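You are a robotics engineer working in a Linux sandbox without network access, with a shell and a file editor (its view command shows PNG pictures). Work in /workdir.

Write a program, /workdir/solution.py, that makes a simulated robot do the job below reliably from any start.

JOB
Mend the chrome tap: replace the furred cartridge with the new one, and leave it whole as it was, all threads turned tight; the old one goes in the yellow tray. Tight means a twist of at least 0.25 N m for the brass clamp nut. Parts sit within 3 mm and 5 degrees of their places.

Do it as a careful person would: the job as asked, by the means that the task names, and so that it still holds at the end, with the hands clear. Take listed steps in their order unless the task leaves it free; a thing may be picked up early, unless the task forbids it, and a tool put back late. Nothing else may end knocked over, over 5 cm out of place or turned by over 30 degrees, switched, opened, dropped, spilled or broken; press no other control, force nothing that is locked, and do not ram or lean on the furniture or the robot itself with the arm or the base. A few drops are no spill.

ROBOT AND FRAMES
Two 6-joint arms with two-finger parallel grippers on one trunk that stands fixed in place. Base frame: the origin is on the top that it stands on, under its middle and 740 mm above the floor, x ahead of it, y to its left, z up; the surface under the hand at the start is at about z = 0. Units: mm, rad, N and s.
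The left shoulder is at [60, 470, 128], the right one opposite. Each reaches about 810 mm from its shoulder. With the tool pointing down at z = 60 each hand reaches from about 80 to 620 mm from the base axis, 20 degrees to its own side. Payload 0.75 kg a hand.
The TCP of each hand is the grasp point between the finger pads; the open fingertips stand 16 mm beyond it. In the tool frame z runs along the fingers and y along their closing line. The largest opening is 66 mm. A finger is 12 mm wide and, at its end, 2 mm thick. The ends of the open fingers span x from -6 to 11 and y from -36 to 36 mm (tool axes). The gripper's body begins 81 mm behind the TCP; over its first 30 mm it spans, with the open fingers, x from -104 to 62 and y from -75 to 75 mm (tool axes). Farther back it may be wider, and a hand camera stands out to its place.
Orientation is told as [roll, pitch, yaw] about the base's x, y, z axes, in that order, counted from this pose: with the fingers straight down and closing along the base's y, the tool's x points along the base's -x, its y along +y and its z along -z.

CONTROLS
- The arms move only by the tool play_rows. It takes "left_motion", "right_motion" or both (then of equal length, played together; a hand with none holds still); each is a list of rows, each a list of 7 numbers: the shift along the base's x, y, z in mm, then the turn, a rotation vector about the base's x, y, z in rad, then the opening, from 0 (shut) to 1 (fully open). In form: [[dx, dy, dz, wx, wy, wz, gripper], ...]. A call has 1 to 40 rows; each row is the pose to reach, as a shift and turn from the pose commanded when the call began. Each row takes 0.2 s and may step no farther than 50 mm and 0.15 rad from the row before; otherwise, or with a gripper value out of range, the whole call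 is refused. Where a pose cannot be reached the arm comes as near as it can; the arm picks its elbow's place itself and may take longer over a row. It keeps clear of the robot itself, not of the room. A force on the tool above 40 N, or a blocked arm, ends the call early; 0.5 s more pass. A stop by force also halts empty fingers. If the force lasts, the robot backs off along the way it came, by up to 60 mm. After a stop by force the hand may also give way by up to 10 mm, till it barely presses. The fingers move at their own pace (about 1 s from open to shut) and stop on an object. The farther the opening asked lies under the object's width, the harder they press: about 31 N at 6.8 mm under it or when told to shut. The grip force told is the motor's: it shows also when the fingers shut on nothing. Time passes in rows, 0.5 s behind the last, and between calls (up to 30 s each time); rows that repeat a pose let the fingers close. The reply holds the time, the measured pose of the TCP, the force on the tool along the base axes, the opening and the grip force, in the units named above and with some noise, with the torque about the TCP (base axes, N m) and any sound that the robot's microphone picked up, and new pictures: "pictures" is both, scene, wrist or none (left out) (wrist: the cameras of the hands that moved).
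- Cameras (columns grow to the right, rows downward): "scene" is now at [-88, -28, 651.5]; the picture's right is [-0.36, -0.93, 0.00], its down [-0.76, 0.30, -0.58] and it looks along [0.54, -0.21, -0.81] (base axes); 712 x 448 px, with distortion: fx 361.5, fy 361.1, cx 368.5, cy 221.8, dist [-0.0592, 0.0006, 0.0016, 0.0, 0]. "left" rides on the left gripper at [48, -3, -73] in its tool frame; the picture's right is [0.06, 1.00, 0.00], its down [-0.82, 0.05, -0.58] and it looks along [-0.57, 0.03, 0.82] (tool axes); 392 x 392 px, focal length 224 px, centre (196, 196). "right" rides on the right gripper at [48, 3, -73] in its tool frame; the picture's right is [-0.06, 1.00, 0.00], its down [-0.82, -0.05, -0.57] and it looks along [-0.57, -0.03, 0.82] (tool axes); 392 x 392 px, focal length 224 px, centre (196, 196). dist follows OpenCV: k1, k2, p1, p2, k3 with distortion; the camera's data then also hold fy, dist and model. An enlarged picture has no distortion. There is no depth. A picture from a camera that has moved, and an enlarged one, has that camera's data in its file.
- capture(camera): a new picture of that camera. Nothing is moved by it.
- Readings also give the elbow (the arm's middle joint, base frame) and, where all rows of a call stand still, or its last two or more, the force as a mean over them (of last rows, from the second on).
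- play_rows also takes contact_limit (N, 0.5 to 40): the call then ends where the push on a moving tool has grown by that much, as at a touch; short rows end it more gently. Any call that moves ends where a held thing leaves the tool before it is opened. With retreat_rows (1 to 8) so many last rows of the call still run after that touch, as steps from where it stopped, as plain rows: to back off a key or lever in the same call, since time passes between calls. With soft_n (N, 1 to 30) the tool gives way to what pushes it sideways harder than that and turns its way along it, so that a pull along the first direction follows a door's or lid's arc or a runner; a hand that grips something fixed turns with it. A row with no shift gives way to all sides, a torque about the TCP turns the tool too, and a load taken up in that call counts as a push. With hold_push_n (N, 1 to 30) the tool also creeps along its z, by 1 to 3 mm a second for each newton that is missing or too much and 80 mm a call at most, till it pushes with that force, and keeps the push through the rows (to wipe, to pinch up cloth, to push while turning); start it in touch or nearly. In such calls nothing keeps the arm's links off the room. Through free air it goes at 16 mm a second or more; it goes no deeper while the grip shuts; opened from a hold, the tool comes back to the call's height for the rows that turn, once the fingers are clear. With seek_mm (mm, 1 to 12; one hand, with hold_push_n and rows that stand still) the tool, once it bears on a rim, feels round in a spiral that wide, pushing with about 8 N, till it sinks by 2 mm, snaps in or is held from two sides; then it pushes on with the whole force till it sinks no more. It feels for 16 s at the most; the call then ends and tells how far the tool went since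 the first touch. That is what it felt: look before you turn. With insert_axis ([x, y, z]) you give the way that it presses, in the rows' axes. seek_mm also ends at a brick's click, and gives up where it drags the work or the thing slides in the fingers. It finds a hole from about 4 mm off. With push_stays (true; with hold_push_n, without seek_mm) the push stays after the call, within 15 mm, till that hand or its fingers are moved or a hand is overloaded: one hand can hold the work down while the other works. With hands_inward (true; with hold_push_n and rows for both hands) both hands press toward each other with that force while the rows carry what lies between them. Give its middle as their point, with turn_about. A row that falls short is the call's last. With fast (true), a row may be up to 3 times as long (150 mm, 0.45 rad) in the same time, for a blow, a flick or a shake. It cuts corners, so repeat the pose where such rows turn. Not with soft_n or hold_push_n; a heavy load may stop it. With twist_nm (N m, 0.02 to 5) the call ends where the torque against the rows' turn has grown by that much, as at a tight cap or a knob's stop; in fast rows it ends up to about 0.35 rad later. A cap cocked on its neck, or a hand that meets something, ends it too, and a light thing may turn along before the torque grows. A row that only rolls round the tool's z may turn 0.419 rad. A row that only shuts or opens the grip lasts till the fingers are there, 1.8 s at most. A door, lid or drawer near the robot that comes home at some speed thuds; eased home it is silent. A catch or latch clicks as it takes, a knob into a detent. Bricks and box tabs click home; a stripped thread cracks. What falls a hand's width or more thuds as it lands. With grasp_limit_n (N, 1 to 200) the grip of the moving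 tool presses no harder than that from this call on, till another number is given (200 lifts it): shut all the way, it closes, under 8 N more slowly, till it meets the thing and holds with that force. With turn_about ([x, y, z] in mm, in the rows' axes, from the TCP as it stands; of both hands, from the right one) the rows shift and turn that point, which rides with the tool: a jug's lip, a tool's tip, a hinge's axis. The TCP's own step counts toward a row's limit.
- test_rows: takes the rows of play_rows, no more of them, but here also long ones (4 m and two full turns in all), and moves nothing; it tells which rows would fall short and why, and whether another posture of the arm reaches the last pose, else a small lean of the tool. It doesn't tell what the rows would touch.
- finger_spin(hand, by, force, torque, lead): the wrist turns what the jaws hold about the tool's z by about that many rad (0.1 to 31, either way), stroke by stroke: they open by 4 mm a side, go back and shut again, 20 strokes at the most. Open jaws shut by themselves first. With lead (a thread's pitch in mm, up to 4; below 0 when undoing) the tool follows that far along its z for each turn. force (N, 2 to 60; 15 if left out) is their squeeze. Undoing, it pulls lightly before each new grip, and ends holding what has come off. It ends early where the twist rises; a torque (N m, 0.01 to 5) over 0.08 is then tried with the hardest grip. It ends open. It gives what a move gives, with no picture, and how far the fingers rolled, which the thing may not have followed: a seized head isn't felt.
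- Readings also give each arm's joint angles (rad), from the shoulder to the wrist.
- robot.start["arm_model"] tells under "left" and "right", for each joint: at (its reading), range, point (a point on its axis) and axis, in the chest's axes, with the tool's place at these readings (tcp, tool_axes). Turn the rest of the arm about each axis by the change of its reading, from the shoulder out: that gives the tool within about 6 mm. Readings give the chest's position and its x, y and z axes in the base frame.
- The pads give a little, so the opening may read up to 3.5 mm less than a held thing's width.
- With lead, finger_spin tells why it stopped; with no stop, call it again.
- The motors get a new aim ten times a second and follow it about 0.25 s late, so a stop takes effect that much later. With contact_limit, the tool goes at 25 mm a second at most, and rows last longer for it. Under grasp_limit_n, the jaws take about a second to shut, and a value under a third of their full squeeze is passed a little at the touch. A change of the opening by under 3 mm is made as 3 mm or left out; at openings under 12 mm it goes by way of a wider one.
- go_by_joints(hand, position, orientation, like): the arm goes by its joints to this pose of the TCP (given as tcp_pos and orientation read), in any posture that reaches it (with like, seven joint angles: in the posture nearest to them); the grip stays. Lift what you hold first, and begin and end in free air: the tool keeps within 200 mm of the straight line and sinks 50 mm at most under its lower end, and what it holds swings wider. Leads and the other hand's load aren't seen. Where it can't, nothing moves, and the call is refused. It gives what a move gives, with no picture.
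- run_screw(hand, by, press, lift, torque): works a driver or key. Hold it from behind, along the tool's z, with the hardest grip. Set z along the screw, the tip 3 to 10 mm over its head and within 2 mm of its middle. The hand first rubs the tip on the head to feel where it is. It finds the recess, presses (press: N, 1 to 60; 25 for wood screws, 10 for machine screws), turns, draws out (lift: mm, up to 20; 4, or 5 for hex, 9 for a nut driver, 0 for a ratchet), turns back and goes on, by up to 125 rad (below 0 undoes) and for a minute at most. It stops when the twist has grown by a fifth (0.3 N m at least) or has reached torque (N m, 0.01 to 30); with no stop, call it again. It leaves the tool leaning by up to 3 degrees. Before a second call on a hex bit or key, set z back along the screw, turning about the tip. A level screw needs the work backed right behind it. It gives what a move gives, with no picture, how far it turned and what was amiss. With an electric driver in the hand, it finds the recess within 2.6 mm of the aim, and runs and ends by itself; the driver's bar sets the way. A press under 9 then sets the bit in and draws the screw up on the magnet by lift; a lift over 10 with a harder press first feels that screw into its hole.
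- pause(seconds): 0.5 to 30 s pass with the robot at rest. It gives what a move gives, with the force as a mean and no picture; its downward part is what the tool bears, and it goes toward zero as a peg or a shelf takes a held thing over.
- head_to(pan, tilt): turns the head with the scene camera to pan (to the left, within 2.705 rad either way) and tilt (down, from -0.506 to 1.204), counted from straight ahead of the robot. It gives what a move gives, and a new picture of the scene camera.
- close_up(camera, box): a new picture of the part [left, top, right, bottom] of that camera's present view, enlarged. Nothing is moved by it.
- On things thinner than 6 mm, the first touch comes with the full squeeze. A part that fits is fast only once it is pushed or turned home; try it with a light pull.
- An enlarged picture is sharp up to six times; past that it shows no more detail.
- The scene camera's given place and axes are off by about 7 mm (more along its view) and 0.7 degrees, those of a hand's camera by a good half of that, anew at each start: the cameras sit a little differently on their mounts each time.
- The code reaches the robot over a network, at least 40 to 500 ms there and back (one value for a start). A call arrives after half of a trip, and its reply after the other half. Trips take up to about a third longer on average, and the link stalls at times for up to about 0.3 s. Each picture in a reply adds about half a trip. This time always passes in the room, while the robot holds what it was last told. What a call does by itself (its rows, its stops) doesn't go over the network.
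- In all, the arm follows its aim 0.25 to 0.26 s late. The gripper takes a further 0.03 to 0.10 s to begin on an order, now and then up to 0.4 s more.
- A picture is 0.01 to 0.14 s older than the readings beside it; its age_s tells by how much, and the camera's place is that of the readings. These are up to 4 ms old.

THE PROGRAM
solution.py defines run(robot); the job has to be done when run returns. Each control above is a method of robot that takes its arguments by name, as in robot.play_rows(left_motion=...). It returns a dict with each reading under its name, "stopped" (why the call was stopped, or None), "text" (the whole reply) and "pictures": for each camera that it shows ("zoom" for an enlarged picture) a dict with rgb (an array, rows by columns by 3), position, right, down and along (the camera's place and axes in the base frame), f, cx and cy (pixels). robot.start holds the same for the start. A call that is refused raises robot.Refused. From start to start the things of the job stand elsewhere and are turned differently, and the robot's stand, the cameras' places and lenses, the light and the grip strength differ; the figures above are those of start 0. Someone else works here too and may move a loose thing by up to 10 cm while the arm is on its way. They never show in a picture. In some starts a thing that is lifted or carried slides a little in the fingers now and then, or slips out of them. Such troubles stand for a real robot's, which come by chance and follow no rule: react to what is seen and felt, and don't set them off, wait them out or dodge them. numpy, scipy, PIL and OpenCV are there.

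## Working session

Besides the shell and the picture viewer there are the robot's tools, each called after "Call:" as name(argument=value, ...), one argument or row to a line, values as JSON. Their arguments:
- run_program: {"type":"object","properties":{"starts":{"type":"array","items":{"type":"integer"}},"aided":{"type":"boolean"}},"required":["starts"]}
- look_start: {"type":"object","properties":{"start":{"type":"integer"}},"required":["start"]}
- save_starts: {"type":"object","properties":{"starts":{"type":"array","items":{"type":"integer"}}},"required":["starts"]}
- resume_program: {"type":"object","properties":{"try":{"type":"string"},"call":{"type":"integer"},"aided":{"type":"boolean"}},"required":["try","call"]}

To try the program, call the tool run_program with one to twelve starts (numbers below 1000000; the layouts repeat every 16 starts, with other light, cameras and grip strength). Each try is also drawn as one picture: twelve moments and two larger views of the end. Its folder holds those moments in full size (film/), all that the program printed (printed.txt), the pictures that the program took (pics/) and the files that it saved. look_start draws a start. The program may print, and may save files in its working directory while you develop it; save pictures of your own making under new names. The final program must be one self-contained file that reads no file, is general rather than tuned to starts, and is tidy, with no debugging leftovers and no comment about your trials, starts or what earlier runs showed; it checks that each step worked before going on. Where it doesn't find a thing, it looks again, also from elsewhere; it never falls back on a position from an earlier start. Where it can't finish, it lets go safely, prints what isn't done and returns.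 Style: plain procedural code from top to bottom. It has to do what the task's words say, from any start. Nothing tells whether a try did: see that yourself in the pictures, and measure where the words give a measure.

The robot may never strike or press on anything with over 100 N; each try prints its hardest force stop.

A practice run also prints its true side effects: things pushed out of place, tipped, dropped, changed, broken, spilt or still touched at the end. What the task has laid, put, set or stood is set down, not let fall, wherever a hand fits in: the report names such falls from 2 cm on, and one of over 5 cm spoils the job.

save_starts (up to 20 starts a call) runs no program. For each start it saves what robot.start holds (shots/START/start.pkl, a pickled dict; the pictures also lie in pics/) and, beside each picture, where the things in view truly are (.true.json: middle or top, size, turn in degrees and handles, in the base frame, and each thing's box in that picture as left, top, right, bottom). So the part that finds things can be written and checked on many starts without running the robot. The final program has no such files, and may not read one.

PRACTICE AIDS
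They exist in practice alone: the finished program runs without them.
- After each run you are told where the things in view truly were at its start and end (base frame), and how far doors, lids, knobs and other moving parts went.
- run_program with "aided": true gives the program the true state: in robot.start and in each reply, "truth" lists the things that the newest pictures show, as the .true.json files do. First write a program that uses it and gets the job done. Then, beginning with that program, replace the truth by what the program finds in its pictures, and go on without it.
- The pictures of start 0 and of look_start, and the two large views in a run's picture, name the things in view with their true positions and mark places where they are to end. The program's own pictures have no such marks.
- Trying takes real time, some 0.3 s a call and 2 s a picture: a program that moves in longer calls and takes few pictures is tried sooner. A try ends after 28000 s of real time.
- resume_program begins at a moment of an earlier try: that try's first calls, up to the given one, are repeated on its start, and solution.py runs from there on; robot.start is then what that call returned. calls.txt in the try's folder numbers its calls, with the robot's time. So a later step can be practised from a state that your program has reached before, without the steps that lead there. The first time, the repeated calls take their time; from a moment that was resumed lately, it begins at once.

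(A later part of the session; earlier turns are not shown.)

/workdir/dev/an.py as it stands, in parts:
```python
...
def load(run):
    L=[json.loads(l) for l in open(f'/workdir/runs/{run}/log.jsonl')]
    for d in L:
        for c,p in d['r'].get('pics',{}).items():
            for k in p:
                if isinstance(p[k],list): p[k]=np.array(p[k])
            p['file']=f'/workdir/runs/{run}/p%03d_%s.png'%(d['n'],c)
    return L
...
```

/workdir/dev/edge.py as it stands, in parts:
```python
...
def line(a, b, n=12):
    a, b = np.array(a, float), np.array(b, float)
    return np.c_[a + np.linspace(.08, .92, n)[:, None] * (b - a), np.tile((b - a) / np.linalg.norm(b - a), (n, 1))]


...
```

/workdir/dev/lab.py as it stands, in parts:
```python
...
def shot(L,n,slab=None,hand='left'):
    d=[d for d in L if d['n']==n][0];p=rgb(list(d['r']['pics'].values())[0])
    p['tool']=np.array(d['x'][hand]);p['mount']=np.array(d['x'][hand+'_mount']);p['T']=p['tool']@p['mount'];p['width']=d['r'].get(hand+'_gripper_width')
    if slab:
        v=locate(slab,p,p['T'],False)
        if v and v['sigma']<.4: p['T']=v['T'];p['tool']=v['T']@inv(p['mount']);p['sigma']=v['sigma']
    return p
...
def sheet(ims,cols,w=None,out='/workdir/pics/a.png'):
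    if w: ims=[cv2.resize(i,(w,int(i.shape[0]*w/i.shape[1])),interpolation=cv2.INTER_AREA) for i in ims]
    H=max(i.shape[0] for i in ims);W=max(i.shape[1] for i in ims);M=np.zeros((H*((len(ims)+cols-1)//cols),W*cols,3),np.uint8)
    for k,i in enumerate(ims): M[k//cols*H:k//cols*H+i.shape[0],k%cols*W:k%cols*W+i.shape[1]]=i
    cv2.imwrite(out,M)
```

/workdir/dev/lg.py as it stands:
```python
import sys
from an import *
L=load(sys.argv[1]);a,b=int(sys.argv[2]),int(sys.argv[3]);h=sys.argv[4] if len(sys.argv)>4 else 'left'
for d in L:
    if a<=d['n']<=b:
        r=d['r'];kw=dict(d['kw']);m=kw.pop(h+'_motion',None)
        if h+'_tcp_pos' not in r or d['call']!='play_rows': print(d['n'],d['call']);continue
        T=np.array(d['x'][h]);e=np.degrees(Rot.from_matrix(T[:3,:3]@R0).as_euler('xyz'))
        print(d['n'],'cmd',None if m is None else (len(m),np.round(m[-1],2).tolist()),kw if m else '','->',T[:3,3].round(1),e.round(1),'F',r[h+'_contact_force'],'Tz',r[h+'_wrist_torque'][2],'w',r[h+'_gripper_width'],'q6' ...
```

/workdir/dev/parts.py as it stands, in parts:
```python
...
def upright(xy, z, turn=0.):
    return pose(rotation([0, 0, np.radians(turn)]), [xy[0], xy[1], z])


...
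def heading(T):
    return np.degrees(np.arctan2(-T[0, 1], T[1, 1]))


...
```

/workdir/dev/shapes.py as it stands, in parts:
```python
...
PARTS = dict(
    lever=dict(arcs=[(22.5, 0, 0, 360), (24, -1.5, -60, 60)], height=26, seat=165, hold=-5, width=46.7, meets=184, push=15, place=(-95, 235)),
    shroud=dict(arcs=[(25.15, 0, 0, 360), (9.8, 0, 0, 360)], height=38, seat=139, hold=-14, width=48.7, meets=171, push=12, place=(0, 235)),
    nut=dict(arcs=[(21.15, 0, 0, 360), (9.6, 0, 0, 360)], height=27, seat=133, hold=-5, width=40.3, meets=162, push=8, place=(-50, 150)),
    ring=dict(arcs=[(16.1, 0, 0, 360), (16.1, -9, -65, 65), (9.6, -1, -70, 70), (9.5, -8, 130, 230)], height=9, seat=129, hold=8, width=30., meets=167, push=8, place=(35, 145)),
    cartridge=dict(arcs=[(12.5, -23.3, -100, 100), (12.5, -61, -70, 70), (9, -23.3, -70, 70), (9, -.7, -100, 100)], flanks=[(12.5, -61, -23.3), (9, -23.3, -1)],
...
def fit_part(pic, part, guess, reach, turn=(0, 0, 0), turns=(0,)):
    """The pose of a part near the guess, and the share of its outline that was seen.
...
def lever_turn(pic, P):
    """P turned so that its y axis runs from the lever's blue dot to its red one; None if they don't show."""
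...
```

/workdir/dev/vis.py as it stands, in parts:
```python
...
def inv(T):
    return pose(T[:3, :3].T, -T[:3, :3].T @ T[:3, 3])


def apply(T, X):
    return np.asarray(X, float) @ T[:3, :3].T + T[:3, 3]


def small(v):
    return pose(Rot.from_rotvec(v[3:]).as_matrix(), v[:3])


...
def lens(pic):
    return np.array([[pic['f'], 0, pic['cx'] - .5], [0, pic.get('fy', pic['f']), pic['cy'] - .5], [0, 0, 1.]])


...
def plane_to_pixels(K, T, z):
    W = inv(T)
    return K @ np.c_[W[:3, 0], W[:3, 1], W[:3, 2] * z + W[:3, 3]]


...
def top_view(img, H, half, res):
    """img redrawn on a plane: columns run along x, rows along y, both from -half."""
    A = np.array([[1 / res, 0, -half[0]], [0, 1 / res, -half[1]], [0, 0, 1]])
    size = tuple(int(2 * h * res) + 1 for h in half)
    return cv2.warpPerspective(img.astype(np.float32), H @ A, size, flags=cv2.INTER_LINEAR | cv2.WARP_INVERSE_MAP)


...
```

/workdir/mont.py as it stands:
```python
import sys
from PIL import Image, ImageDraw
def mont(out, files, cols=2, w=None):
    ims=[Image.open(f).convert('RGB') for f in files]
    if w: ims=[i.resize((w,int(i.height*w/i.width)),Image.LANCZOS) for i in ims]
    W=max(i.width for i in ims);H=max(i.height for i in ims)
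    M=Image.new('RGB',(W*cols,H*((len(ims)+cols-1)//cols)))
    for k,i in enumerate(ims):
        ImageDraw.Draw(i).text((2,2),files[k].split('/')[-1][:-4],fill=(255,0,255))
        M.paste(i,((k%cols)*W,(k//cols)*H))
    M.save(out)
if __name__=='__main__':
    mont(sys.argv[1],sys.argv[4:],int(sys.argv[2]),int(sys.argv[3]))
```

```bash
cd /workdir; for s in 2 5 12; do echo "#### $s"; awk '/== turn_home/{f=1} f' runs/026_start$s/dev.txt | grep -v '  held' | cut -c1-150; done
```

```text
#### 2
215 == turn_home
219   fit stem (2, 2, 5) [  0.9   0.1 148.1] lean [ 0. -0.] seen 0.88 | T new [391, 40, 122] y7 t0 fur [262, -182, 26] y20 t90
219   stem yaw 96.8
226 roll 1.45 p [  0.1  -1.  142.3] o [-0.5  0.1 48.1] F [15.2, -18.4, 3.9] Tz -0.04 w 16.5 q6 1.74
227 push 4  p [ -0.1  -0.9 140.4] o [-1.3  0.3 48.2] F [11.8, -13.4, 8.6] Tz 0.0 w 16.5 q6 1.74
231 !! left hand out of reach, approached as far as the arm can: row 18 (row 18: the arm is stretched; short by 3.0 m
233   fit stem (2, 2, 5) [ -0.3  -0.2 144.7] lean [ 0. -0.] seen 0.86 | T new [390, 40, 118] y90 t0 fur [262, -182, 26] y20 t90
233   stem yaw 0.9
234 == fetch ring
237   fit ring (30, 30, 0) [ 33.5 146.8  18. ] lean [-0.  0.] seen 0.95 | T  [421, 187, 14] y-47 t0
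239   fit ring (10, 10, 0) [ 32.8 146.7  18. ] lean [-0.  0.] seen 0.99 | T  [421, 187, 14] y-47 t0
243 grip ring p [ 36.2 143.6  25.9] o [  0.1  -0.  -34.6] F [3.4, -3.3, 9.9] Tz -0.05 w 30.1 q6 0.04
245   fit ring (10, 2, 10) [ 31.4 147.3  67. ] lean [ 0.  -0.1] seen 0.96 | T  [420, 188, 61] y-48 t1
245 == put_on ring
249   fit ring (10, 2, 10) [ -1.1  -1.7 177.3] lean [-0.7  0.9] seen 0.95 | T  [388, 39, 172] y-48 t1
253   fit ring (10, 2, 10) [  2.9  -0.3 164.7] lean [ 0.7 -0.1] seen 0.91 | T  [392, 40, 159] y-48 t2
257   fit ring (10, 2, 10) [  1.5  -0.8 178.2] lean [-1.   0.5] seen 0.95 | T  [391, 40, 173] y-48 t0
258 push 8  p [  4.8  -2.6 138.1] o [ -0.1  -0.8 -35.9] F [12.3, -12.8, 11.8] Tz 0.02 w 30.0 q6 0.27
259   fit ring (10, 2, 10) [ -0.1   1.3 129.5] lean [-0.4  0.8] seen 0.80 | T  [389, 42, 124] y-49 t1
265   fit ring (2, 2, 8) [  0.6   0.4 129.1] lean [ 0. -0.] seen 0.88 | T  [390, 41, 125] y-49 t0
266 == fetch nut
269   fit nut (30, 30, 0) [-52.8 152.9  36. ] lean [-0.  0.] seen 1.00 | T  [337, 192, 23] y-116 t0
271   fit nut (10, 10, 0) [-52.8 152.9  36. ] lean [-0.  0.] seen 1.00 | T  [337, 192, 23] y-116 t0
275 grip nut p [-54.2 152.9  29.8] o [ -0.2  -0.2 -35. ] F [0.1, -1.2, 6.4] Tz -0.05 w 40.5 q6 0.15
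277   fit nut (10, 2, 10) [-53.5 153.3  87.4] lean [ 0.  -0.2] seen 1.00 | T  [336, 192, 73] y-116 t0
277 == put_on nut
281   fit nut (10, 2, 10) [  0.2  -4.5 195.1] lean [ 0.2 -0.2] seen 0.99 | T  [390, 36, 180] y-116 t0
286   fit nut (10, 2, 10) [  0.8   0.2 167.6] lean [0.3 0.2] seen 0.99 | T  [390, 40, 153] y-116 t0
287 push 8  p [ -0.    0.1 131.4] o [ -0.7  -2.1 -35.3] F [10.2, -10.4, 10.3] Tz -0.08 w 40.3 q6 0.28
288   fit nut (10, 2, 10) [  0.2   0.1 138.5] lean [0.5 0. ] seen 0.84 | T  [390, 40, 124] y-115 t0
288 == tighten
289 roll -2.88 p [  1.5  -0.2 129.8] o [  1.3   2.1 160.7] F [7.6, -7.9, 6.5] Tz -0.02 w 40.0 q6 -2.59
297 grip nut p [  1.   -0.8 131.9] o [ 0.   0.1 96.7] F [-8.0, 9.0, 0.1] Tz -0.03 w 39.9 q6 2.58
298 roll -5.18 p [  1.2  -0.2 130.6] o [ -0.2   0.  160.2] F [4.4, -6.5, 7.2] Tz 0.07 w 39.9 q6 -2.59
304 grip nut p [  1.3   0.2 129.2] o [ 0.2 -0.3 97.7] F [2.5, -4.6, 0.4] Tz -0.01 w 40.2 q6 2.60
305 roll -5.20 p [  0.6   0.1 128.1] o [ -0.4  -0.3 160.1] F [-0.7, 0.8, -0.6] Tz 0.07 w 40.0 q6 -2.60
312 grip nut p [  1.   -0.8 131.7] o [-0.1  0.2 96.8] F [11.1, -12.5, -0.1] Tz 0.0 w 40.5 q6 2.58
313 roll -3.90 p [  1.3   0.7 131. ] o [  -0.1    0.1 -125.9] F [-6.6, 7.2, -4.1] Tz 0.07 w 40.3 q6 -1.31
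317 grip nut p [  0.9  -1.3 130.4] o [-0.2  0.4 97.3] F [-11.3, 13.4, -11.0] Tz -0.02 w 40.5 q6 2.59
318 !! stopped in row 17 (left hand): the torque grew by the amount asked; the commanded pose is now the measured one
318 roll -3.90 p [ -0.6  -0.2 130. ] o [-0.4  0.   7.2] F [6.7, -6.7, 4.9] Tz -0.37 w 39.9 q6 1.02
322 grip nut p [  0.4  -0.2 129.2] o [  0.   -0.  -22.4] F [3.1, -4.9, 6.1] Tz 0.0 w 39.9 q6 0.50
323 !! stopped in row 4 (left hand): the torque grew by the amount asked; the commanded pose is now the measured one
323 roll -0.50 p [  0.6  -0.3 129.1] o [  0.1   0.1 -23.8] F [6.9, -7.6, 4.6] Tz -0.15 w 39.9 q6 0.48
329   fit nut (2, 2, 8) [  0.7  -0.2 133. ] lean [-0.  0.] seen 0.83 | T  [390, 40, 119] y-99 t0
330 == fetch shroud
333   fit shroud (30, 30, 0) [ -0.4 237.   47. ] lean [-0.  0.] seen 1.00 | T  [387, 278, 28] y-90 t0
335   fit shroud (10, 10, 0) [ -0.8 237.1  47. ] lean [-0.  0.] seen 0.98 | T  [387, 278, 28] y-90 t0
341 grip shroud p [  2.4 235.2  32.3] o [ -0.    0.3 -34.7] F [-4.4, 1.9, -0.1] Tz 0.02 w 48.7 q6 -0.10
343   fit shroud (10, 2, 10) [  0.2 237.8  95.5] lean [ 0.5 -0.3] seen 0.96 | T  [388, 279, 76] y-90 t0
343 == put_on shroud
347   fit shroud (10, 2, 10) [ -0.1  -0.5 207. ] lean [ 0.3 -0.1] seen 0.92 | T  [389, 40, 187] y-90 t0
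351   fit shroud (10, 2, 10) [  0.    1.1 181.2] lean [-0.2  0.4] seen 0.96 | T  [390, 41, 160] y-90 t1
355   fit shroud (10, 2, 10) [  1.   -0.4 169.6] lean [ 0.1 -0.2] seen 0.95 | T  [390, 40, 149] y-90 t0
356 push 12  p [  3.2  -2.4 125.6] o [ -0.5  -1.5 -35.6] F [8.3, -8.5, 14.7] Tz -0.05 w 48.7 q6 0.27
357   fit shroud (10, 2, 10) [  0.3  -0.3 140.8] lean [-0.1  0.5] seen 0.86 | T  [390, 40, 121] y-91 t0
363   fit shroud (2, 2, 8) [  0.5  -0.3 140.8] lean [ 0. -0.] seen 0.75 | T  [390, 40, 121] y-91 t0
364 == fetch lever
367   fit lever (30, 30, 0) [-96.3 237.5  35. ] lean [0. 0.] seen 0.87 | T  [258, 277, 22] y-91 t0
369   fit lever (10, 10, 0) [-96.7 237.3  35. ] lean [0. 0.] seen 0.81 | T  [258, 277, 22] y-91 t0
373 grip lever p [-94.1 235.   28.5] o [ -0.    0.2 -34.8] F [2.8, -1.2, 6.9] Tz 0.03 w 47.0 q6 0.05
375   fit lever (10, 2, 10) [-97.6 237.9  85.6] lean [0.1 0.5] seen 0.81 | T  [257, 278, 73] y-91 t0
375 == put_on lever
379   fit lever (10, 2, 10) [ -1.3  -0.6 192.8] lean [-0.  -0.4] seen 0.80 | T  [354, 41, 180] y-90 t1
383   fit lever (10, 2, 10) [  2.    1.3 186.4] lean [-0.7  1.7] seen 0.81 | T  [357, 43, 175] y-90 t1
383 
    line_up(job, hand, upright(job['axis'], part['meets'] + 4, turn))
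    ~~~~~~~^^^^^^^^^^^^^^^^^^^^^^^^^^^^^^^^^^^^^^^^^^^^^^^^^^^^^^^^^^
  File "solution.py", line 745, in line_up
    carry(job, hand, target, 7)
    ~~~~~^^^^^^^^^^^^^^^^^^^^^^
  File "solution.py", line 738, in carry
    go(job, hand, P @ inv(job[hand]['keyed']), pace, **options)
    ~~^^^^^^^^^^^^^^^^^^^^^^^^^^^^^^^^^^^^^^^^^^^^^^^^^^^^^^^^^
  File "solution.py", line 390, in go
    raise Trouble('the %s hand cannot reach %s' % (hand, on_way[:3, 3].round()))
<run_path>.Trouble: the left hand cannot reach [  3.  -2. 183.]

#### 5
208 == turn_home
212   fit stem (2, 2, 5) [ -0.8   1.9 139. ] lean [0. 0.] seen 0.57 | T new [291, -9, 122] y-114 t3 fur [142, -236, 26] y-158 t90
212   stem yaw 48.7
219 roll -0.85 p [  0.3  -0.8 139.2] o [ -0.   -0.3 -83.7] F [7.5, -17.3, 3.4] Tz -0.01 w 23.5 q6 -0.34
220 push 4  p [  0.3  -0.8 138.5] o [  0.2  -1.  -83.9] F [5.5, -8.8, 7.6] Tz 0.0 w 23.5 q6 -0.34
227   fit stem (2, 2, 5) [  0.1   0.1 146.8] lean [ 0. -0.] seen 0.81 | T new [290, -9, 122] y-162 t0 fur [142, -236, 26] y-158 t90
227   stem yaw 106.8
233 roll 1.28 p [ -1.1  -0.4 143.2] o [ 0.   0.1 37.3] F [2.4, -8.7, -0.3] Tz -0.04 w 16.7 q6 1.77
234 push 4  p [ -1.3  -0.4 139.9] o [-0.5  0.3 37.5] F [7.8, -16.0, 9.9] Tz -0.08 w 16.7 q6 1.78
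241   fit stem (2, 2, 5) [  0.6  -0.4 143.6] lean [0. 0.] seen 0.82 | T new [290, -9, 118] y-87 t0 fur [142, -236, 26] y-158 t90
241   stem yaw 2.9
242 == fetch ring
245   fit ring (30, 30, 0) [ 37.9 144.2  18. ] lean [-0.  0.] seen 1.00 | T  [327, 135, 14] y-47 t0
247   fit ring (10, 10, 0) [ 37.6 144.2  18. ] lean [-0.  0.] seen 1.00 | T  [327, 135, 14] y-47 t0
254 grip ring p [ 42.1 140.6  24.8] o [  0.   -0.  -34.7] F [-1.7, 1.4, 3.4] Tz 0.04 w 30.3 q6 0.28
256   fit ring (10, 2, 10) [ 39.2 143.8  66.6] lean [0.2 0. ] seen 0.99 | T  [328, 135, 62] y-47 t0
256 == put_on ring
260   fit ring (10, 2, 10) [  0.   -6.2 177.5] lean [-0.3  0.2] seen 0.94 | T  [290, -15, 173] y-48 t1
264   fit ring (10, 2, 10) [  2.    0.5 175.7] lean [-0.5  0.3] seen 0.99 | T  [292, -8, 171] y-48 t0
266   fit ring (10, 2, 10) [  0.8   0.1 173.7] lean [-0.3  0.4] seen 0.96 | T  [290, -9, 169] y-48 t0
267 push 8  p [  4.3  -3.8 135.6] o [  0.2  -0.1 -35.3] F [7.0, -12.3, 11.7] Tz -0.03 w 30.3 q6 0.50
268   fit ring (10, 2, 10) [  0.   -0.9 129.3] lean [-0.5 -0.2] seen 0.81 | T  [290, -10, 124] y-48 t0
274   fit ring (2, 2, 8) [  0.3  -1.  128.8] lean [ 0. -0.] seen 0.80 | T  [290, -10, 125] y-48 t0
275 == fetch nut
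278   fit nut (30, 30, 0) [-50.7 152.4  36. ] lean [ 0. -0.] seen 1.00 | T  [238, 143, 23] y-107 t0
280   fit nut (10, 10, 0) [-50.8 152.2  36. ] lean [ 0. -0.] seen 1.00 | T  [238, 143, 23] y-107 t0
284 grip nut p [-50.5 152.2  28.2] o [  0.1  -0.1 -35.2] F [0.6, -0.5, 8.3] Tz -0.03 w 40.1 q6 0.46
286   fit nut (10, 2, 10) [-51.6 152.7  86.4] lean [ 0.  -0.5] seen 1.00 | T  [237, 143, 73] y-107 t0
286 == put_on nut
290   fit nut (10, 2, 10) [ -0.2  -1.7 194.3] lean [ 0.6 -0.2] seen 0.98 | T  [289, -11, 180] y-106 t1
295   fit nut (10, 2, 10) [  1.7  -1.5 171.6] lean [-0.7  1.1] seen 0.98 | T  [291, -11, 157] y-106 t1
299   fit nut (10, 2, 10) [ -0.3   0.3 160.4] lean [ 0.7 -0.7] seen 1.00 | T  [289, -8, 147] y-107 t1
300 push 8  p [  0.7  -0.5 129.8] o [ -0.2  -0.5 -35. ] F [5.2, -10.0, 11.2] Tz 0.04 w 40.1 q6 0.51
301   fit nut (10, 2, 10) [  0.6  -0.2 137.6] lean [0.2 0.2] seen 0.86 | T  [290, -9, 124] y-107 t0
301 == tighten
302 roll -3.11 p [  0.6   0.3 128.8] o [  0.9   0.3 146.9] F [-0.5, -0.2, 3.0] Tz 0.03 w 40.1 q6 -2.60
311 grip nut p [  1.    0.1 130.8] o [ 0.1  0.2 84.5] F [10.2, -20.5, 0.3] Tz -0.02 w 40.1 q6 2.59
312 roll -5.19 p [ -0.1   0.9 129.8] o [  0.6   0.3 147.2] F [-2.9, 5.6, -7.4] Tz 0.12 w 40.1 q6 -2.60
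322 grip nut p [  0.1  -0.9 129.7] o [ 0.   0.  84.5] F [0.4, -2.3, -2.4] Tz -0.02 w 40.1 q6 2.60
323 roll -5.20 p [  1.    0.2 128.7] o [  0.6   0.7 147.7] F [-4.6, 9.1, -10.8] Tz 0.06 w 40.1 q6 -2.59
329 grip nut p [  0.    0.2 127. ] o [ 0.3 -0.3 84. ] F [-7.9, 15.0, -0.5] Tz -0.03 w 40.5 q6 2.59
330 roll -3.90 p [  0.3   0.1 126.1] o [  -0.     0.1 -138.8] F [-5.0, 8.6, 0.1] Tz 0.06 w 40.5 q6 -1.30
338 grip nut p [  0.1   0.9 130.1] o [ 0.1 -0.1 84.6] F [1.6, -2.6, -1.1] Tz 0.0 w 40.8 q6 2.60
339 !! stopped in row 13 (left hand): the torque grew by the amount asked; the commanded pose is now the measured one
339 roll -3.90 p [  1.1   0.7 129.9] o [-0.2 -0.3 16.4] F [-1.1, 4.1, -0.3] Tz -0.22 w 40.1 q6 1.41
343 grip nut p [  1.4  -0.6 125.5] o [ -0.4  -0.  -35.7] F [-2.6, 4.3, -0.4] Tz 0.03 w 40.8 q6 0.49
344 !! stopped in row 9 (left hand): the torque grew by the amount asked; the commanded pose is now the measured one
344 roll -0.50 p [  0.7  -0.6 125.5] o [ -0.2   0.1 -43.9] F [-7.2, 14.7, -4.8] Tz -0.02 w 40.1 q6 0.35
350   fit nut (2, 2, 8) [  0.9  -0.4 132.1] lean [-0. -0.] seen 0.80 | T  [289, -9, 119] y-90 t0
351 == fetch shroud
354   fit shroud (30, 30, 0) [ -1.4 237.   47. ] lean [ 0. -0.] seen 0.95 | T  [288, 228, 28] y-89 t0
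356   fit shroud (10, 10, 0) [ -1.1 236.8  47. ] lean [-0.  0.] seen 0.99 | T  [288, 228, 28] y-89 t0
361 grip shroud p [  1.3 233.7  31. ] o [ -0.1   0.1 -35.1] F [4.9, -4.0, 6.9] Tz -0.01 w 48.6 q6 0.19
363   fit shroud (10, 2, 10) [ -3.6 237.4  96.4] lean [ 0.1 -0.1] seen 0.98 | T  [286, 229, 77] y-89 t0
363 == put_on shroud
367   fit shroud (10, 2, 10) [ -1.5   0.4 207.4] lean [ 0.5 -0.2] seen 0.94 | T  [287, -8, 188] y-88 t1
372   fit shroud (10, 2, 10) [  1.6   0.7 178.5] lean [-0.2  0.2] seen 0.96 | T  [290, -8, 159] y-88 t0
373 push 12  p [  4.3  -3.5 123.9] o [ -0.2  -0.3 -35.1] F [3.4, -4.1, 16.5] Tz -0.06 w 48.3 q6 0.50
374   fit shroud (10, 2, 10) [  1.4  -1.2 139.7] lean [0.4 0.1] seen 0.87 | T  [290, -10, 121] y-88 t0
380   fit shroud (2, 2, 8) [  0.3  -0.3 139.8] lean [0. 0.] seen 0.70 | T  [289, -9, 121] y-88 t0
381 == fetch lever
384   fit lever (30, 30, 0) [-98.8 240.3  35. ] lean [ 0. -0.] seen 0.86 | T  [158, 230, 22] y-90 t0
386   fit lever (10, 10, 0) [-98.7 240.   35. ] lean [ 0. -0.] seen 0.77 | T  [158, 230, 22] y-90 t0
392 grip lever p [-96.1 238.2  28.3] o [  0.3   0.1 -35.3] F [2.5, -3.7, 0.9] Tz -0.04 w 46.9 q6 0.46
394   fit lever (10, 2, 10) [-98.6 239.1  82.9] lean [ 1.7 -0.4] seen 0.76 | T  [156, 230, 72] y-90 t0
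394 == put_on lever
398   fit lever (10, 2, 10) [ -0.2  -3.2 193.6] lean [ 0.7 -0.8] seen 0.74 | T  [251, -8, 183] y-89 t2
401   fit lever (10, 2, 10) [  2.2   0.1 184.5] lean [ 0.  -0.9] seen 0.77 | T  [253, -9, 174] y-81 t3
403   fit lever (10, 2, 10) [  1.4  -0.8 186.9] lean [ 0.2 -0.8] seen 0.82 | T  [251, -9, 178] y-81 t4
404 push 15  p [ -3.2   0.3 167.1] o [ -0.3  -5.9 -26.5] F [0.5, 0.0, 12.9] Tz -0.03 w 46.2 q6 0.69
405   fit lever (10, 2, 10) [ -6.    1.9 171.4] lean [-5.9  4.8] seen 0.62 | T  [251, -14, 150] y-79 t31
405   fit lever (12, 2, 14) [ -6.7   2.7 169.8] lean [-15.6   7.8] seen 0.76 | T  [251, -14, 150] y-79 t31
405   fit lever (12, 2, 14) [ -5.4   1.3 163.9] lean [ 9.4 -5.1] seen 0.51 | T  [251, -14, 150] y-79 t31
405   fit lever (12, 2, 14) [ -6.4   1.8 167.1] lean [-22.6  13.7] seen 0.89 | T  [251, -14, 150] y-79 t31
405   fit lever (12, 2, 14) [ -7.2   0.7 156.8] lean [19.9 -7.9] seen 0.57 | T  [251, -14, 150] y-79 t31
410   fit lever (2, 2, 8) [ -2.2   1.8 173.2] lean [-0. -0.] seen 0.50 | T  [171, 107, 25] y41 t168
410 == press_lever
413 push 28  p [  3.8  -3.  174.4] o [ -2.   -3.  -35.2] F [1.5, -3.5, 34.5] Tz 0.01 w 0.0 q6 0.50
416   fit lever (2, 2, 8) [ -0.2   0.3 158.2] lean [-0. -0.] seen 0.53 | T  [171, 107, 25] y41 t168
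#### 12
208 == turn_home
212   fit stem (2, 2, 5) [ -0.2   0.5 147.7] lean [ 0. -0.] seen 0.84 | T new [290, 42, 122] y11 t0 fur [154, -185, 26] y19 t90
212   stem yaw 101.5
219 roll 1.37 p [  0.9   0.1 145.8] o [-0.5 -0.3 43.1] F [-4.8, 9.9, -0.3] Tz -0.03 w 16.5 q6 1.86
220 push 4  p [  1.3  -0.7 142.6] o [-0.8 -0.3 43.4] F [0.2, -0.7, 8.3] Tz 0.01 w 16.5 q6 1.87
226   fit stem (2, 2, 5) [ -0.3   0.3 145. ] lean [ 0. -0.] seen 0.88 | T new [290, 41, 118] y90 t0 fur [154, -185, 26] y19 t90
226   stem yaw 0.3
227 == fetch ring
230   fit ring (30, 30, 0) [ 34.7 146.9  18. ] lean [-0.  0.] seen 0.98 | T  [323, 188, 14] y-50 t0
232   fit ring (10, 10, 0) [ 34.4 147.2  18. ] lean [-0.  0.] seen 1.00 | T  [323, 188, 14] y-50 t0
236 grip ring p [ 37.  144.4  25.3] o [  0.1  -0.1 -35.2] F [-1.3, 3.5, 4.4] Tz 0.01 w 30.0 q6 0.23
238   fit ring (10, 2, 10) [ 34.6 146.2  67.5] lean [-0.3  0.7] seen 0.96 | T  [324, 187, 62] y-50 t0
238 == put_on ring
242   fit ring (10, 2, 10) [ -1.4  -0.6 178. ] lean [0.2 0.6] seen 0.93 | T  [288, 41, 173] y-49 t1
246   fit ring (10, 2, 10) [  1.2   0.7 168.4] lean [-0.5  0.3] seen 0.94 | T  [291, 42, 164] y-49 t2
247 push 8  p [  4.1  -3.8 138.8] o [  1.6  -0.1 -35.1] F [0.4, -1.3, 9.2] Tz 0.03 w 30.0 q6 0.50
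248   fit ring (10, 2, 10) [  1.1  -1.5 129.4] lean [-0.3 -2.4] seen 0.89 | T  [291, 40, 125] y-49 t2
253   fit ring (2, 2, 8) [  0.8  -0.5 129.3] lean [ 0. -0.] seen 0.81 | T  [291, 41, 125] y-50 t0
254 == fetch nut
257   fit nut (30, 30, 0) [-49.2 151.7  36. ] lean [ 0. -0.] seen 1.00 | T  [239, 192, 23] y-114 t0
259   fit nut (10, 10, 0) [-49.1 151.5  36. ] lean [ 0. -0.] seen 1.00 | T  [239, 192, 23] y-114 t0
263 grip nut p [-50.3 152.6  27.8] o [  0.3   0.6 -35.2] F [-0.1, 2.9, 3.2] Tz 0.02 w 40.0 q6 0.42
265   fit nut (10, 2, 10) [-49.4 152.   87.5] lean [0.  0.8] seen 0.99 | T  [239, 191, 73] y-114 t0
265 == put_on nut
269   fit nut (10, 2, 10) [  1.   -2.9 192.1] lean [ 1.5 -2.2] seen 0.99 | T  [291, 39, 178] y-112 t3
274   fit nut (10, 2, 10) [  0.8   0.7 165.5] lean [ 0.5 -0.3] seen 0.98 | T  [291, 42, 151] y-112 t0
275 push 8  p [  0.5  -0.3 133.5] o [ -0.6  -2.8 -34.9] F [2.5, -5.4, 11.3] Tz 0.0 w 40.0 q6 0.50
276   fit nut (10, 2, 10) [  2.6  -1.5 141.2] lean [ 2.8 -0.6] seen 0.89 | T  [292, 40, 127] y-111 t2
279   fit nut (10, 2, 10) [  0.4  -0.2 166.7] lean [-0.1 -0.3] seen 1.00 | T  [290, 41, 152] y-111 t1
280 !! stopped in row 20 (left hand): it sank and bears again, or is held from two sides; the commanded pose is now t
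280 push 8 {'seek_mm': 3} p [ -1.2   0.9 128.4] o [  0.1  -6.5 -35.1] F [-2.7, 2.8, -2.0] Tz 0.01 w 40.0 q6 0.53
281   fit nut (10, 2, 10) [ -0.1   0.1 138.3] lean [ 0.7 -0.1] seen 0.85 | T  [290, 41, 124] y-110 t0
281 == tighten
282 roll -3.13 p [  0.9  -0.9 128.7] o [ -0.4   5.  147. ] F [-1.1, 3.9, -6.5] Tz 0.05 w 40.0 q6 -2.58
289 grip nut p [  0.5   0.2 132.6] o [ 0.   0.  85.5] F [-2.4, 4.9, 1.7] Tz 0.04 w 40.0 q6 2.59
290 roll -5.19 p [  0.3  -0.2 130.7] o [  1.    0.3 148.6] F [-2.8, 5.8, 0.3] Tz 0.06 w 40.0 q6 -2.59
294 grip nut p [  0.8   0.3 132. ] o [-0.1  0.2 86. ] F [-2.8, 4.5, 1.3] Tz -0.01 w 40.0 q6 2.60
295 roll -5.20 p [ -0.1   0.4 130.3] o [  1.    0.3 148.6] F [-5.5, 8.7, 0.5] Tz 0.02 w 40.0 q6 -2.60
299 grip nut p [  0.6   0.9 130.8] o [-0.   0.2 86.6] F [-0.2, 0.5, 3.4] Tz 0.04 w 40.0 q6 2.61
300 roll -3.90 p [ -0.5  -1.4 129.8] o [   1.1   -0.9 -136.7] F [-3.1, 2.6, 0.3] Tz 0.02 w 40.0 q6 -1.29
308 grip nut p [  0.4   0.5 127.6] o [ 0.2 -0.2 85.2] F [4.3, -9.5, 0.2] Tz 0.0 w 41.0 q6 2.59
309 !! stopped in row 13 (left hand): the torque grew by the amount asked; the commanded pose is now the measured one
309 roll -3.90 p [  2.2   0.3 127.6] o [-0.3 -0.3 17.6] F [-3.4, 6.2, -0.4] Tz -0.26 w 40.5 q6 1.41
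312 grip nut p [  0.2  -0.1 129.4] o [ -0.8   0.3 -34.4] F [-4.4, 7.8, 0.2] Tz 0.02 w 41.0 q6 0.49
313 !! stopped in row 13 (left hand): the torque grew by the amount asked; the commanded pose is now the measured one
313 roll -0.50 p [  0.2   0.2 129.3] o [ -1.    0.9 -49.7] F [-2.6, 5.5, 0.6] Tz -0.02 w 40.0 q6 0.22
319   fit nut (2, 2, 8) [  0.7  -0.3 131.6] lean [-0. -0.] seen 0.85 | T  [290, 41, 119] y-94 t0
320 == fetch shroud
323   fit shroud (30, 30, 0) [ -2.1 237.1  47. ] lean [ 0. -0.] seen 0.99 | T  [286, 278, 28] y-90 t0
325   fit shroud (10, 10, 0) [ -2.1 236.8  47. ] lean [-0.  0.] seen 0.97 | T  [286, 278, 28] y-90 t0
329 grip shroud p [  0.4 233.9  30.3] o [ -0.1   0.2 -35.1] F [-0.9, 0.4, 6.7] Tz 0.08 w 48.5 q6 0.12
331   fit shroud (10, 2, 10) [ -1.9 234.9  99.8] lean [0.1 0. ] seen 0.92 | T  [287, 276, 80] y-90 t0
331 == put_on shroud
335   fit shroud (10, 2, 10) [ -2.8  -0.1 206.6] lean [ 0.3 -0.9] seen 0.81 | T  [288, 41, 187] y-89 t1
340   fit shroud (10, 2, 10) [  1.2   0.7 173.7] lean [ 0.4 -0.1] seen 0.95 | T  [291, 42, 154] y-89 t0
341 push 12  p [  4.2  -3.  123.2] o [ -1.4  -2.2 -34.6] F [0.5, -1.6, 13.9] Tz 0.0 w 48.5 q6 0.49
342   fit shroud (10, 2, 10) [  0.8   0.  139.8] lean [0.7 1.6] seen 0.79 | T  [291, 41, 121] y-89 t2
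348   fit shroud (2, 2, 8) [  0.4  -0.1 139.5] lean [-0. -0.] seen 0.81 | T  [290, 41, 121] y-90 t0
349 == fetch lever
352   fit lever (30, 30, 0) [-96.5 237.7  35. ] lean [-0.  0.] seen 0.81 | T  [158, 275, 22] y-86 t0
354   fit lever (10, 10, 0) [-96.9 237.8  35. ] lean [ 0. -0.] seen 0.88 | T  [158, 275, 22] y-86 t0
360 grip lever p [-93.3 236.   28.6] o [  0.   -0.1 -34.7] F [-3.4, 4.4, 0.0] Tz 0.02 w 46.5 q6 0.39
362   fit lever (10, 2, 10) [-97.  239.1  84. ] lean [0.8 0.5] seen 0.77 | T  [158, 276, 72] y-85 t0
362 == put_on lever
366   fit lever (10, 2, 10) [ -0.8  -1.  195.1] lean [ 2.5 -0.4] seen 0.73 | T  [257, 40, 182] y-89 t1
370   fit lever (10, 2, 10) [  0.8   0.6 186.3] lean [ 1.5 -0.9] seen 0.80 | T  [259, 41, 173] y-89 t3
371 push 15  p [  2.7  -3.3 158.9] o [  1.2  -4.8 -38.8] F [0.1, -0.9, 16.8] Tz -0.02 w 46.5 q6 0.45
372   fit lever (10, 2, 10) [ -0.7  -0.5 167. ] lean [ 5.  -0.1] seen 0.78 | T  [257, 39, 153] y-88 t0
377   fit lever (2, 2, 8) [ -0.4   0.1 167. ] lean [ 0. -0.] seen 0.77 | T  [257, 40, 153] y-88 t0
377 == press_lever
380 !! heard: snap, snap
380 push 28  p [  3.9  -2.2 180.7] o [ -1.6  -2.6 -34.9] F [-0.6, 0.7, 33.5] Tz -0.08 w 0.0 q6 0.48
383   fit lever (2, 2, 8) [  2.7  -2.1 162.1] lean [-0. -0.] seen 0.67 | T  [258, 39, 152] y-88 t0
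```

```bash
cd /workdir; for s in 2 5 7 12; do ls -l --time-style=full-iso runs/026_start$s/solution.py runs/026_start$s/film.png runs/026_start$s/p001* runs/026_start$s/dev.txt 2>/dev/null | awk '{print $7,$9}'; done; for s in 2 5 12; do awk '/== fetch lever/{f=1} f' runs/026_start$s/dev.txt | grep  '  held' | cut -c1-150; grep -A3 -m1 '== take_off lever' runs/026_start$s/dev.txt; done; cd dev; python3 lg.py 026_start12 370 385 | cut -c1-230; python3 - <<'E'
from an import *
L=load('026_start12')
for d in L:
    if d['n'] in (352,383): print([x for x in d['r']['truth'] if 'lever' in x['name']])
E
```

```text
22:24:20.815373478 runs/026_start2/dev.txt
00:00:00.000000000 runs/026_start2/film.png
22:05:07.774951218 runs/026_start2/solution.py
22:26:15.139368344 runs/026_start5/dev.txt
00:00:00.000000000 runs/026_start5/film.png
22:05:07.403270284 runs/026_start5/solution.py
22:18:01.674989478 runs/026_start7/dev.txt
00:00:00.000000000 runs/026_start7/film.png
22:05:07.742849572 runs/026_start7/solution.py
22:28:36.531361995 runs/026_start12/dev.txt
00:00:00.000000000 runs/026_start12/film.png
22:05:08.781052581 runs/026_start12/solution.py
375   held [ 3.6  0.2 -5.4] yaw -0.9
379   held [ 3.5  0.2 -5.4] yaw 0.4
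383   held [ 2.8  0.3 -4.7] yaw -1.4
45 == take_off lever
48   fit lever (4, 4, 0) [  1.4   0.1 165. ] lean [ 0. -0.] seen 0.67 | T  [357, 40, 152] y-90 t0
52 grip lever p [  4.   -2.4 160.2] o [ -0.1  -0.3 -34.7] F [-11.4, 13.7, -9.3] Tz 0.03 w 47.0 q6 0.29
53 !! heard: pop
394   held [ 0.9 -0.1 -5.1] yaw -0.1
398   held [-0.4 -0.1 -3.7] yaw -6.7
401   held [-1.7  0.1 -2.2] yaw 3.6
403   held [-3.   0.  -0.8] yaw 7.2
405   held [ 3.5 -0.1 -0.4] yaw 9.1
45 == take_off lever
48   fit lever (4, 4, 0) [  1.1  -0.4 165. ] lean [-0.  0.] seen 0.70 | T  [257, -10, 152] y-90 t0
51 grip lever p [  3.8  -2.6 157.9] o [  0.1   0.1 -35. ] F [6.2, -11.5, -1.3] Tz -0.06 w 46.9 q6 0.50
52 !! heard: pop
362   held [ 3.8  0.1 -5.6] yaw 4.3
366   held [ 4.4 -0.1 -7.2] yaw 0.1
370   held [ 4.4 -0.  -7.5] yaw 1.0
372   held [ 3.7  0.2 -8.5] yaw 0.9
45 == take_off lever
48   fit lever (4, 4, 0) [  1.4   0.3 165. ] lean [-0. -0.] seen 0.74 | T  [257, 40, 152] y-90 t0
52 grip lever p [  3.7  -2.6 160.1] o [ -0.3  -0.4 -35.2] F [7.1, -18.4, 3.3] Tz 0.07 w 47.0 q6 0.48
53 !! heard: pop
370 close_up
371 cmd (20, [0.0, 0.0, 0.0, 0.0, 0.0, 0.0, 0.0]) {'hold_push_n': 15, 'insert_axis': [0.03242503007914601, -0.007222793049334128, -1.0069442332950802]} -> [  2.7  -3.3 158.9] [  1.2  -4.8 -38.8] F [0.1, -0.9, 16.8] Tz -0.02 w 46.5
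372 close_up
373 cmd (1, [0.0, 0.0, 0.0, 0.0, 0.0, 0.0, 1.0]) {} -> [  2.6  -3.2 159.3] [  1.3  -4.8 -38.7] F [-1.8, 4.4, -2.3] Tz -0.02 w 66.0 q6 0.45 
374 cmd (3, [0.32, -0.46, 15.65, -0.0, -0.0, 0.0, 1.0]) {} -> [  2.5  -2.4 161.1] [  1.7  -3.9 -38.5] F [-5.2, 12.4, -3.7] Tz 0.01 w 66.0 q6 0.456 
375 cmd (4, [0.01, -0.31, 30.15, -0.02, -0.01, -0.0, 1.0]) {} -> [  3.6  -3.8 182.8] [  1.7  -4.4 -38.6] F [-0.7, 1.8, -4.9] Tz 0.0 w 66.0 q6 0.45 
376 cmd (3, [0.61, 0.46, -4.52, 0.04, 0.09, 0.07, 1.0]) {} -> [  4.2  -2.8 188. ] [ -0.1   0.1 -35.3] F [-4.5, 6.8, -2.3] Tz -0.01 w 66.0 q6 0.478 
377 close_up
378 cmd (1, [0.0, 0.0, 0.0, 0.0, 0.0, 0.0, 0.0]) {} -> [  4.2  -3.5 187.8] [ -0.1   0.2 -34.9] F [1.6, -4.8, 3.7] Tz 0.01 w 0.0 q6 0.485 
379 cmd (1, [-0.46, 1.46, 3.44, -0.0, -0.01, -0.0, 0.0]) {} -> [  4.1  -3.1 187.7] [ -0.2   0.3 -34.9] F [0.2, -1.1, -0.8] Tz -0.02 w 0.0 q6 0.485 
380 cmd (15, [0.0, 0.0, 0.0, 0.0, 0.0, 0.0, 0.0]) {'hold_push_n': 28, 'insert_axis': [0.03239883674675756, -0.006049721589878366, -1.0069528074976628]} -> [  3.9  -2.2 180.7] [ -1.6  -2.6 -34.9] F [-0.6, 0.7, 33.5] Tz -0.08 w 0.0 
381 cmd (2, [0.0, -0.53, 18.29, 0.05, 0.02, 0.0, 0.0]) {} -> [  4.5  -3.3 180.3] [  0.6   1.2 -34.9] F [-4.4, 9.1, 5.9] Tz -0.07 w 0.0 q6 0.487 
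382 cmd (1, [0.0, 0.0, 0.0, 0.0, 0.0, 0.0, 1.0]) {} -> [  4.2  -3.5 180.7] [  0.6   1.2 -34.9] F [-4.4, 9.4, -5.1] Tz 0.0 w 66.0 q6 0.487 
383 close_up
384 cmd (5, [-31.13, 42.64, 31.84, -0.0, -0.0, 0.0, 1.0]) {} -> [-24.1  37.8 195.6] [  1.4   2.6 -34.7] F [6.0, -11.9, 1.5] Tz -0.01 w 66.0 q6 0.501 
385 cmd (8, [-104.91, 191.51, 23.69, -0.04, -0.02, -0.18, 1.0]) {} -> [-130.1  229.1  229.8] [ -0.3  -1.1 -44.7] F [3.7, -4.6, 1.9] Tz 0.04 w 66.0 q6 0.361 
[{'name': 'chrome tap lever', 'centre': [158.0, 275.0, 22.0], 'size': [48.0, 114.0, 26.0], 'yaw': -86.0, 'tilt': 0, 'foot_top_z': [9.0, 35.0]}]
[{'name': 'chrome tap lever', 'centre': [258.0, 39.0, 152.0], 'size': [48.0, 114.0, 26.0], 'yaw': -88.0, 'tilt': 0, 'foot_top_z': [139.0, 165.0]}]
```

```bash
cd /workdir; python3 mont.py pics/a.png 4 320 runs/026_start2/p379_zoom.png runs/026_start2/p383_zoom.png runs/026_start5/p398_zoom.png runs/026_start5/p401_zoom.png runs/026_start5/p410_zoom.png runs/026_start12/p370_zoom.png runs/026_start12/p372_zoom.png runs/026_start12/p383_zoom.png; ls runs/026_start5/film
```

```text
00_0s.png
01_26s.png
02_56s.png
03_93s.png
04_118s.png
05_147s.png
06_184s.png
07_228s.png
08_284s.png
09_394s.png
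10_492s.png
11_583s.png
```

View /workdir/pics/a.png

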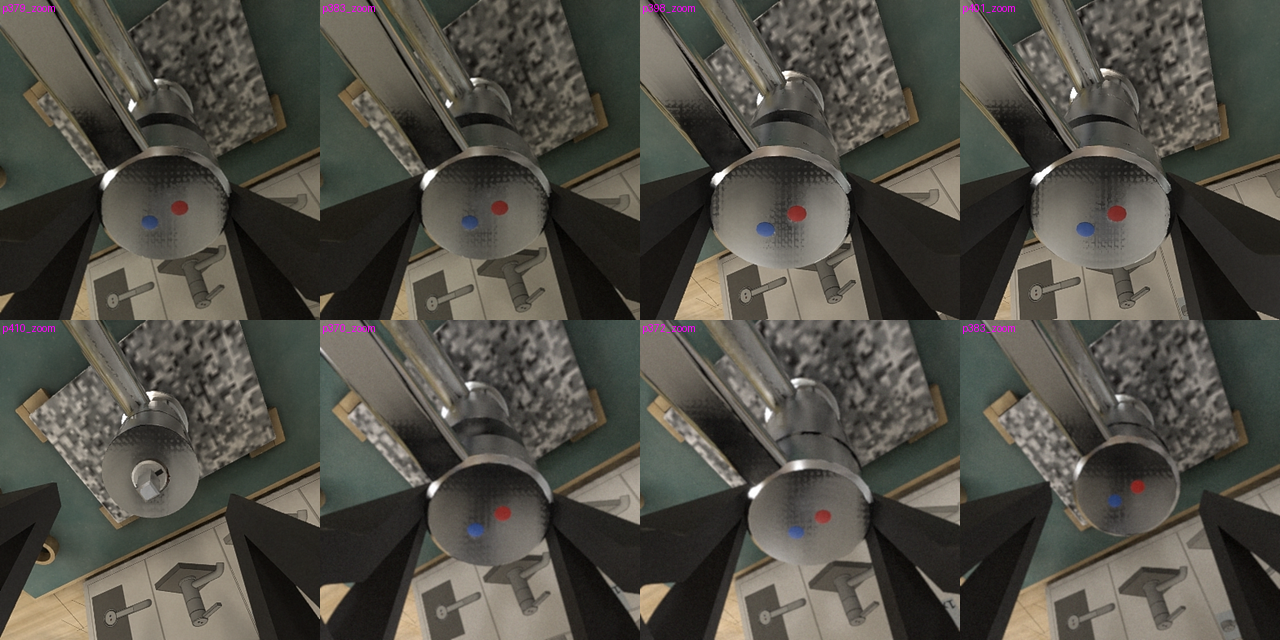

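```bash
cd /workdir
for s in 2 5 7 12; do echo "#### $s"; awk '/==/{printf "\n%s %s: ",$3,$4} /  held/{sub(/.*held /,"");sub(/ yaw.*/,"");gsub(/ +/," ");printf "%s",$0}' runs/026_start$s/dev.txt | grep '\[' | tr '\n' ';' ; echo; done; cd dev; python3 - <<'E'
from an import *
import collections
for s in (2,12):
    L=load('026_start%d'%s);c=collections.defaultdict(list);last=0;prev='start'
    for d in L:
        t=d['r'].get('clock')
        if t is None: continue
        m=d['kw'].get('left_motion') or d['kw'].get('right_motion') or []
        c[prev+'>'+d['call']].append(t-last-(.2*len(m)+.5 if m else 0));last=t;prev=d['call']
    for k,v in c.items(): print(s,k,len(v),round(sum(v)),round(max(v),1),round(np.median(v),2))
E
nproc; uptime
```

```text
#### 2
take_off lever: [ 3. 0.2 -5.5];set_down lever: [ 2.9 0.2 -5.5];take_off shroud: [ 4.5 -0. -17.1];set_down shroud: [ 4.5 -0.1 -17. ];take_off nut: [ 0.9 0.1 -1.2][ 0.9 0.1 -1.2];set_down nut: [ 1.2 0.1 -1.8];take_off ring: [3.7 0.1 6.8];set_down ring: [4. 0.1 6.1];take_old : [ 4.1 -0.2 -1.6];lay_in_tray : [ 4.3 -0.1 -2. ];fetch_new : [ 1.5 -0.5 -3.5];put_in : [ 1.8 -0.4 -4.4][ 1.9 -0.4 -4.6][ 1.3 -0.4 -3.7];fetch ring: [5.3 0.1 6.6];put_on ring: [4.9 0.1 7.5][5. 0.2 7.2][4.9 0.1 7.5][5. 0.1 7.2];fetch nut: [-0.2 -0. -7.1];put_on nut: [-0.1 -0. -7.1][-0.1 -0.1 -7.1][-0.6 -0.2 -7.4];fetch shroud: [ 4. -0.1 -15.3];put_on shroud: [ 4. -0.1 -15.3][ 4. -0.1 -15.3][ 3.8 -0. -15.3][ 3.4 0. -15.5];fetch lever: [ 3.6 0.2 -5.4];put_on lever: [ 3.5 0.2 -5.4][ 2.8 0.3 -4.7];
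#### 5
take_off lever: [ 3.7 0.1 -6.2];set_down lever: [ 3.8 0.2 -6.3];take_off shroud: [ 4.2 0.1 -13.6];set_down shroud: [ 4.2 0.1 -13.6];take_off nut: [ 0.6 0.2 -6.3][ 0.6 0.2 -6.4];set_down nut: [ 0.6 0.2 -6.5];take_off ring: [3.1 0. 7.4];set_down ring: [3.3 0.1 7.2];take_old : [ 0.5 -0.2 -5.2];lay_in_tray : [ 0.4 -0.1 -5. ];fetch_new : [ 2.8 -0.1 -4. ];put_in : [ 2.9 -0.1 -4.2][ 2.9 -0.1 -4.1][ 2.8 0.1 -4.3];fetch ring: [5.4 0.1 6.6];put_on ring: [5.3 0. 7. ][5.3 0. 7. ][5.3 0.1 7.1][5.5 0.1 6.6];fetch nut: [ 0.4 0.2 -7.8];put_on nut: [ 0.4 0.2 -7.8][ 0.4 0.2 -7.7][ 0.4 0.2 -7.7][ 0.3 0.1 -7.8];fetch shroud: [ 4. 0.1 -15.7];put_on shroud: [ 4. 0. -15.7][ 4. 0. -15.6][ 3.8 -0. -15.7];fetch lever: [ 0.9 -0.1 -5.1];put_on lever: [-0.4 -0.1 -3.7][-1.7 0.1 -2.2][-3. 0. -0.8][ 3.5 -0.1 -0.4];
#### 7
take_off lever: [ 5.7 0.4 -5.2];set_down lever: [ 5.7 0.3 -5.3];take_off shroud: [ 5.2 0.1 -11.9];set_down shroud: [ 5.2 0.1 -11.8];take_off nut: [-1.5 -0. -6.6][-1.5 -0. -6.5];set_down nut: [-1.5 -0.1 -6.7];take_off ring: [2.9 0.1 6.5];set_down ring: [3.1 0.1 5.8];take_old : [ 2.8 -0.1 -2.4];lay_in_tray : [ 3.4 0.1 -3.8];fetch_new : [ 2.2 -0.3 -3.5];put_in : [ 2.4 -0.2 -4. ][ 2.4 -0.2 -4.1][ 1.8 -0.3 -3.3];
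#### 12
take_off lever: [ 3.1 0.2 -3.6];set_down lever: [ 3.8 0.2 -3.5];take_off shroud: [ 3.6 0. -13.9];set_down shroud: [ 3.7 0. -13.9];take_off nut: [ 0.5 -0. -7.5][ 0.5 -0. -7.4];set_down nut: [ 0.7 0. -7.9];take_off ring: [3.3 0.2 9.8];set_down ring: [3.5 0. 9.5];take_old : [-0.3 -0.1 -5.1];lay_in_tray : [ 1.1 0.2 -6.4];fetch_new : [ 1.7 -0.3 -4.2];put_in : [ 1.9 -0.3 -4.6][ 1.9 -0.3 -4.6][ 0.8 -0.2 -3. ];fetch ring: [4.3 0.1 6.7];put_on ring: [4.2 0.2 9.4][4.1 0.2 9.7][4.3 0.1 9.1];fetch nut: [-1. -0. -8.2];put_on nut: [-2. -0.1 -7.9][-2. -0. -7.9][-3.1 -0. -8.1][-3.2 -0. -7.9][ -2.8 0.1 -10.1];fetch shroud: [ 4.6 -0.1 -17.1];put_on shroud: [ 4.7 -0.1 -17.2][ 4.6 -0.1 -17.2][ 3.9 -0. -17.3];fetch lever: [ 3.8 0.1 -5.6];put_on lever: [ 4.4 -0.1 -7.2][ 4.4 -0. -7.5][ 3.7 0.2 -8.5];
2 start>start 1 0 0.0 0.0
2 start>play_rows 1 0 0.2 0.2
2 play_rows>play_rows 305 96 7.9 0.1
2 play_rows>head_to 1 1 1.2 1.2
2 head_to>play_rows 1 0 0.5 0.5
12 start>start 1 0 0.0 0.0
12 start>play_rows 1 0 0.3 0.3
12 play_rows>play_rows 304 202 14.4 0.3
12 play_rows>head_to 1 1 1.3 1.3
12 head_to>play_rows 1 1 1.1 1.1
2
 22:38:04 up  5:33,  0 users,  load average: 0.15, 0.06, 0.08
```

```bash
cd /workdir/dev; python3 - <<'E'
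from lab import *
ims=[]
for run,n in (('026_start2',367),('026_start5',386),('026_start2',48),('026_start12',354)):
    L=load(run);p=shot(L,n)
    g=upright({367:(-96.3,237.5),386:(-98.7,240),48:(.8,0),354:(-97,237.8)}[n],165 if n==48 else 35)
    P,seen=fit_part(p,PARTS['lever'],g,(4,4,0));P=lever_turn(p,P);print(P[:3,3],seen,heading(P),apply(inv(P),p['T'][:3,3]))
    P2=P@small([-30,0,0,0,0,0])
    top=np.clip(top_view(p['rgb'],plane_to_pixels(lens(p),inv(P2)@p['T'],0),[65,35],5)*1.5,0,255).astype(np.uint8)[:,:,::-1].copy()
    for x in range(-90,31,10): cv2.line(top,(int((x+95)*5),0),(int((x+95)*5),8),(0,255,0))
    for y in range(-30,31,10): cv2.line(top,(0,int((y+35)*5)),(8,int((y+35)*5)),(0,255,0))
    ims.append(top)
sheet(ims,2)
E
```

```text
[-96.373 237.499  35.   ] 0.8775510204081632 -0.843897263133951 [-49.061  25.917 166.732]
[-98.658 240.057  35.   ] 0.7857142857142857 -0.39204009071204293 [-35.086  32.23  105.259]
[  0.376   0.013 165.   ] 0.7346938775510204 -0.19493090492953047 [-45.386  22.936  98.495]
[-96.908 237.795  35.   ] 0.7959183673469388 4.500169806579969 [-41.078  29.072 115.671]
```

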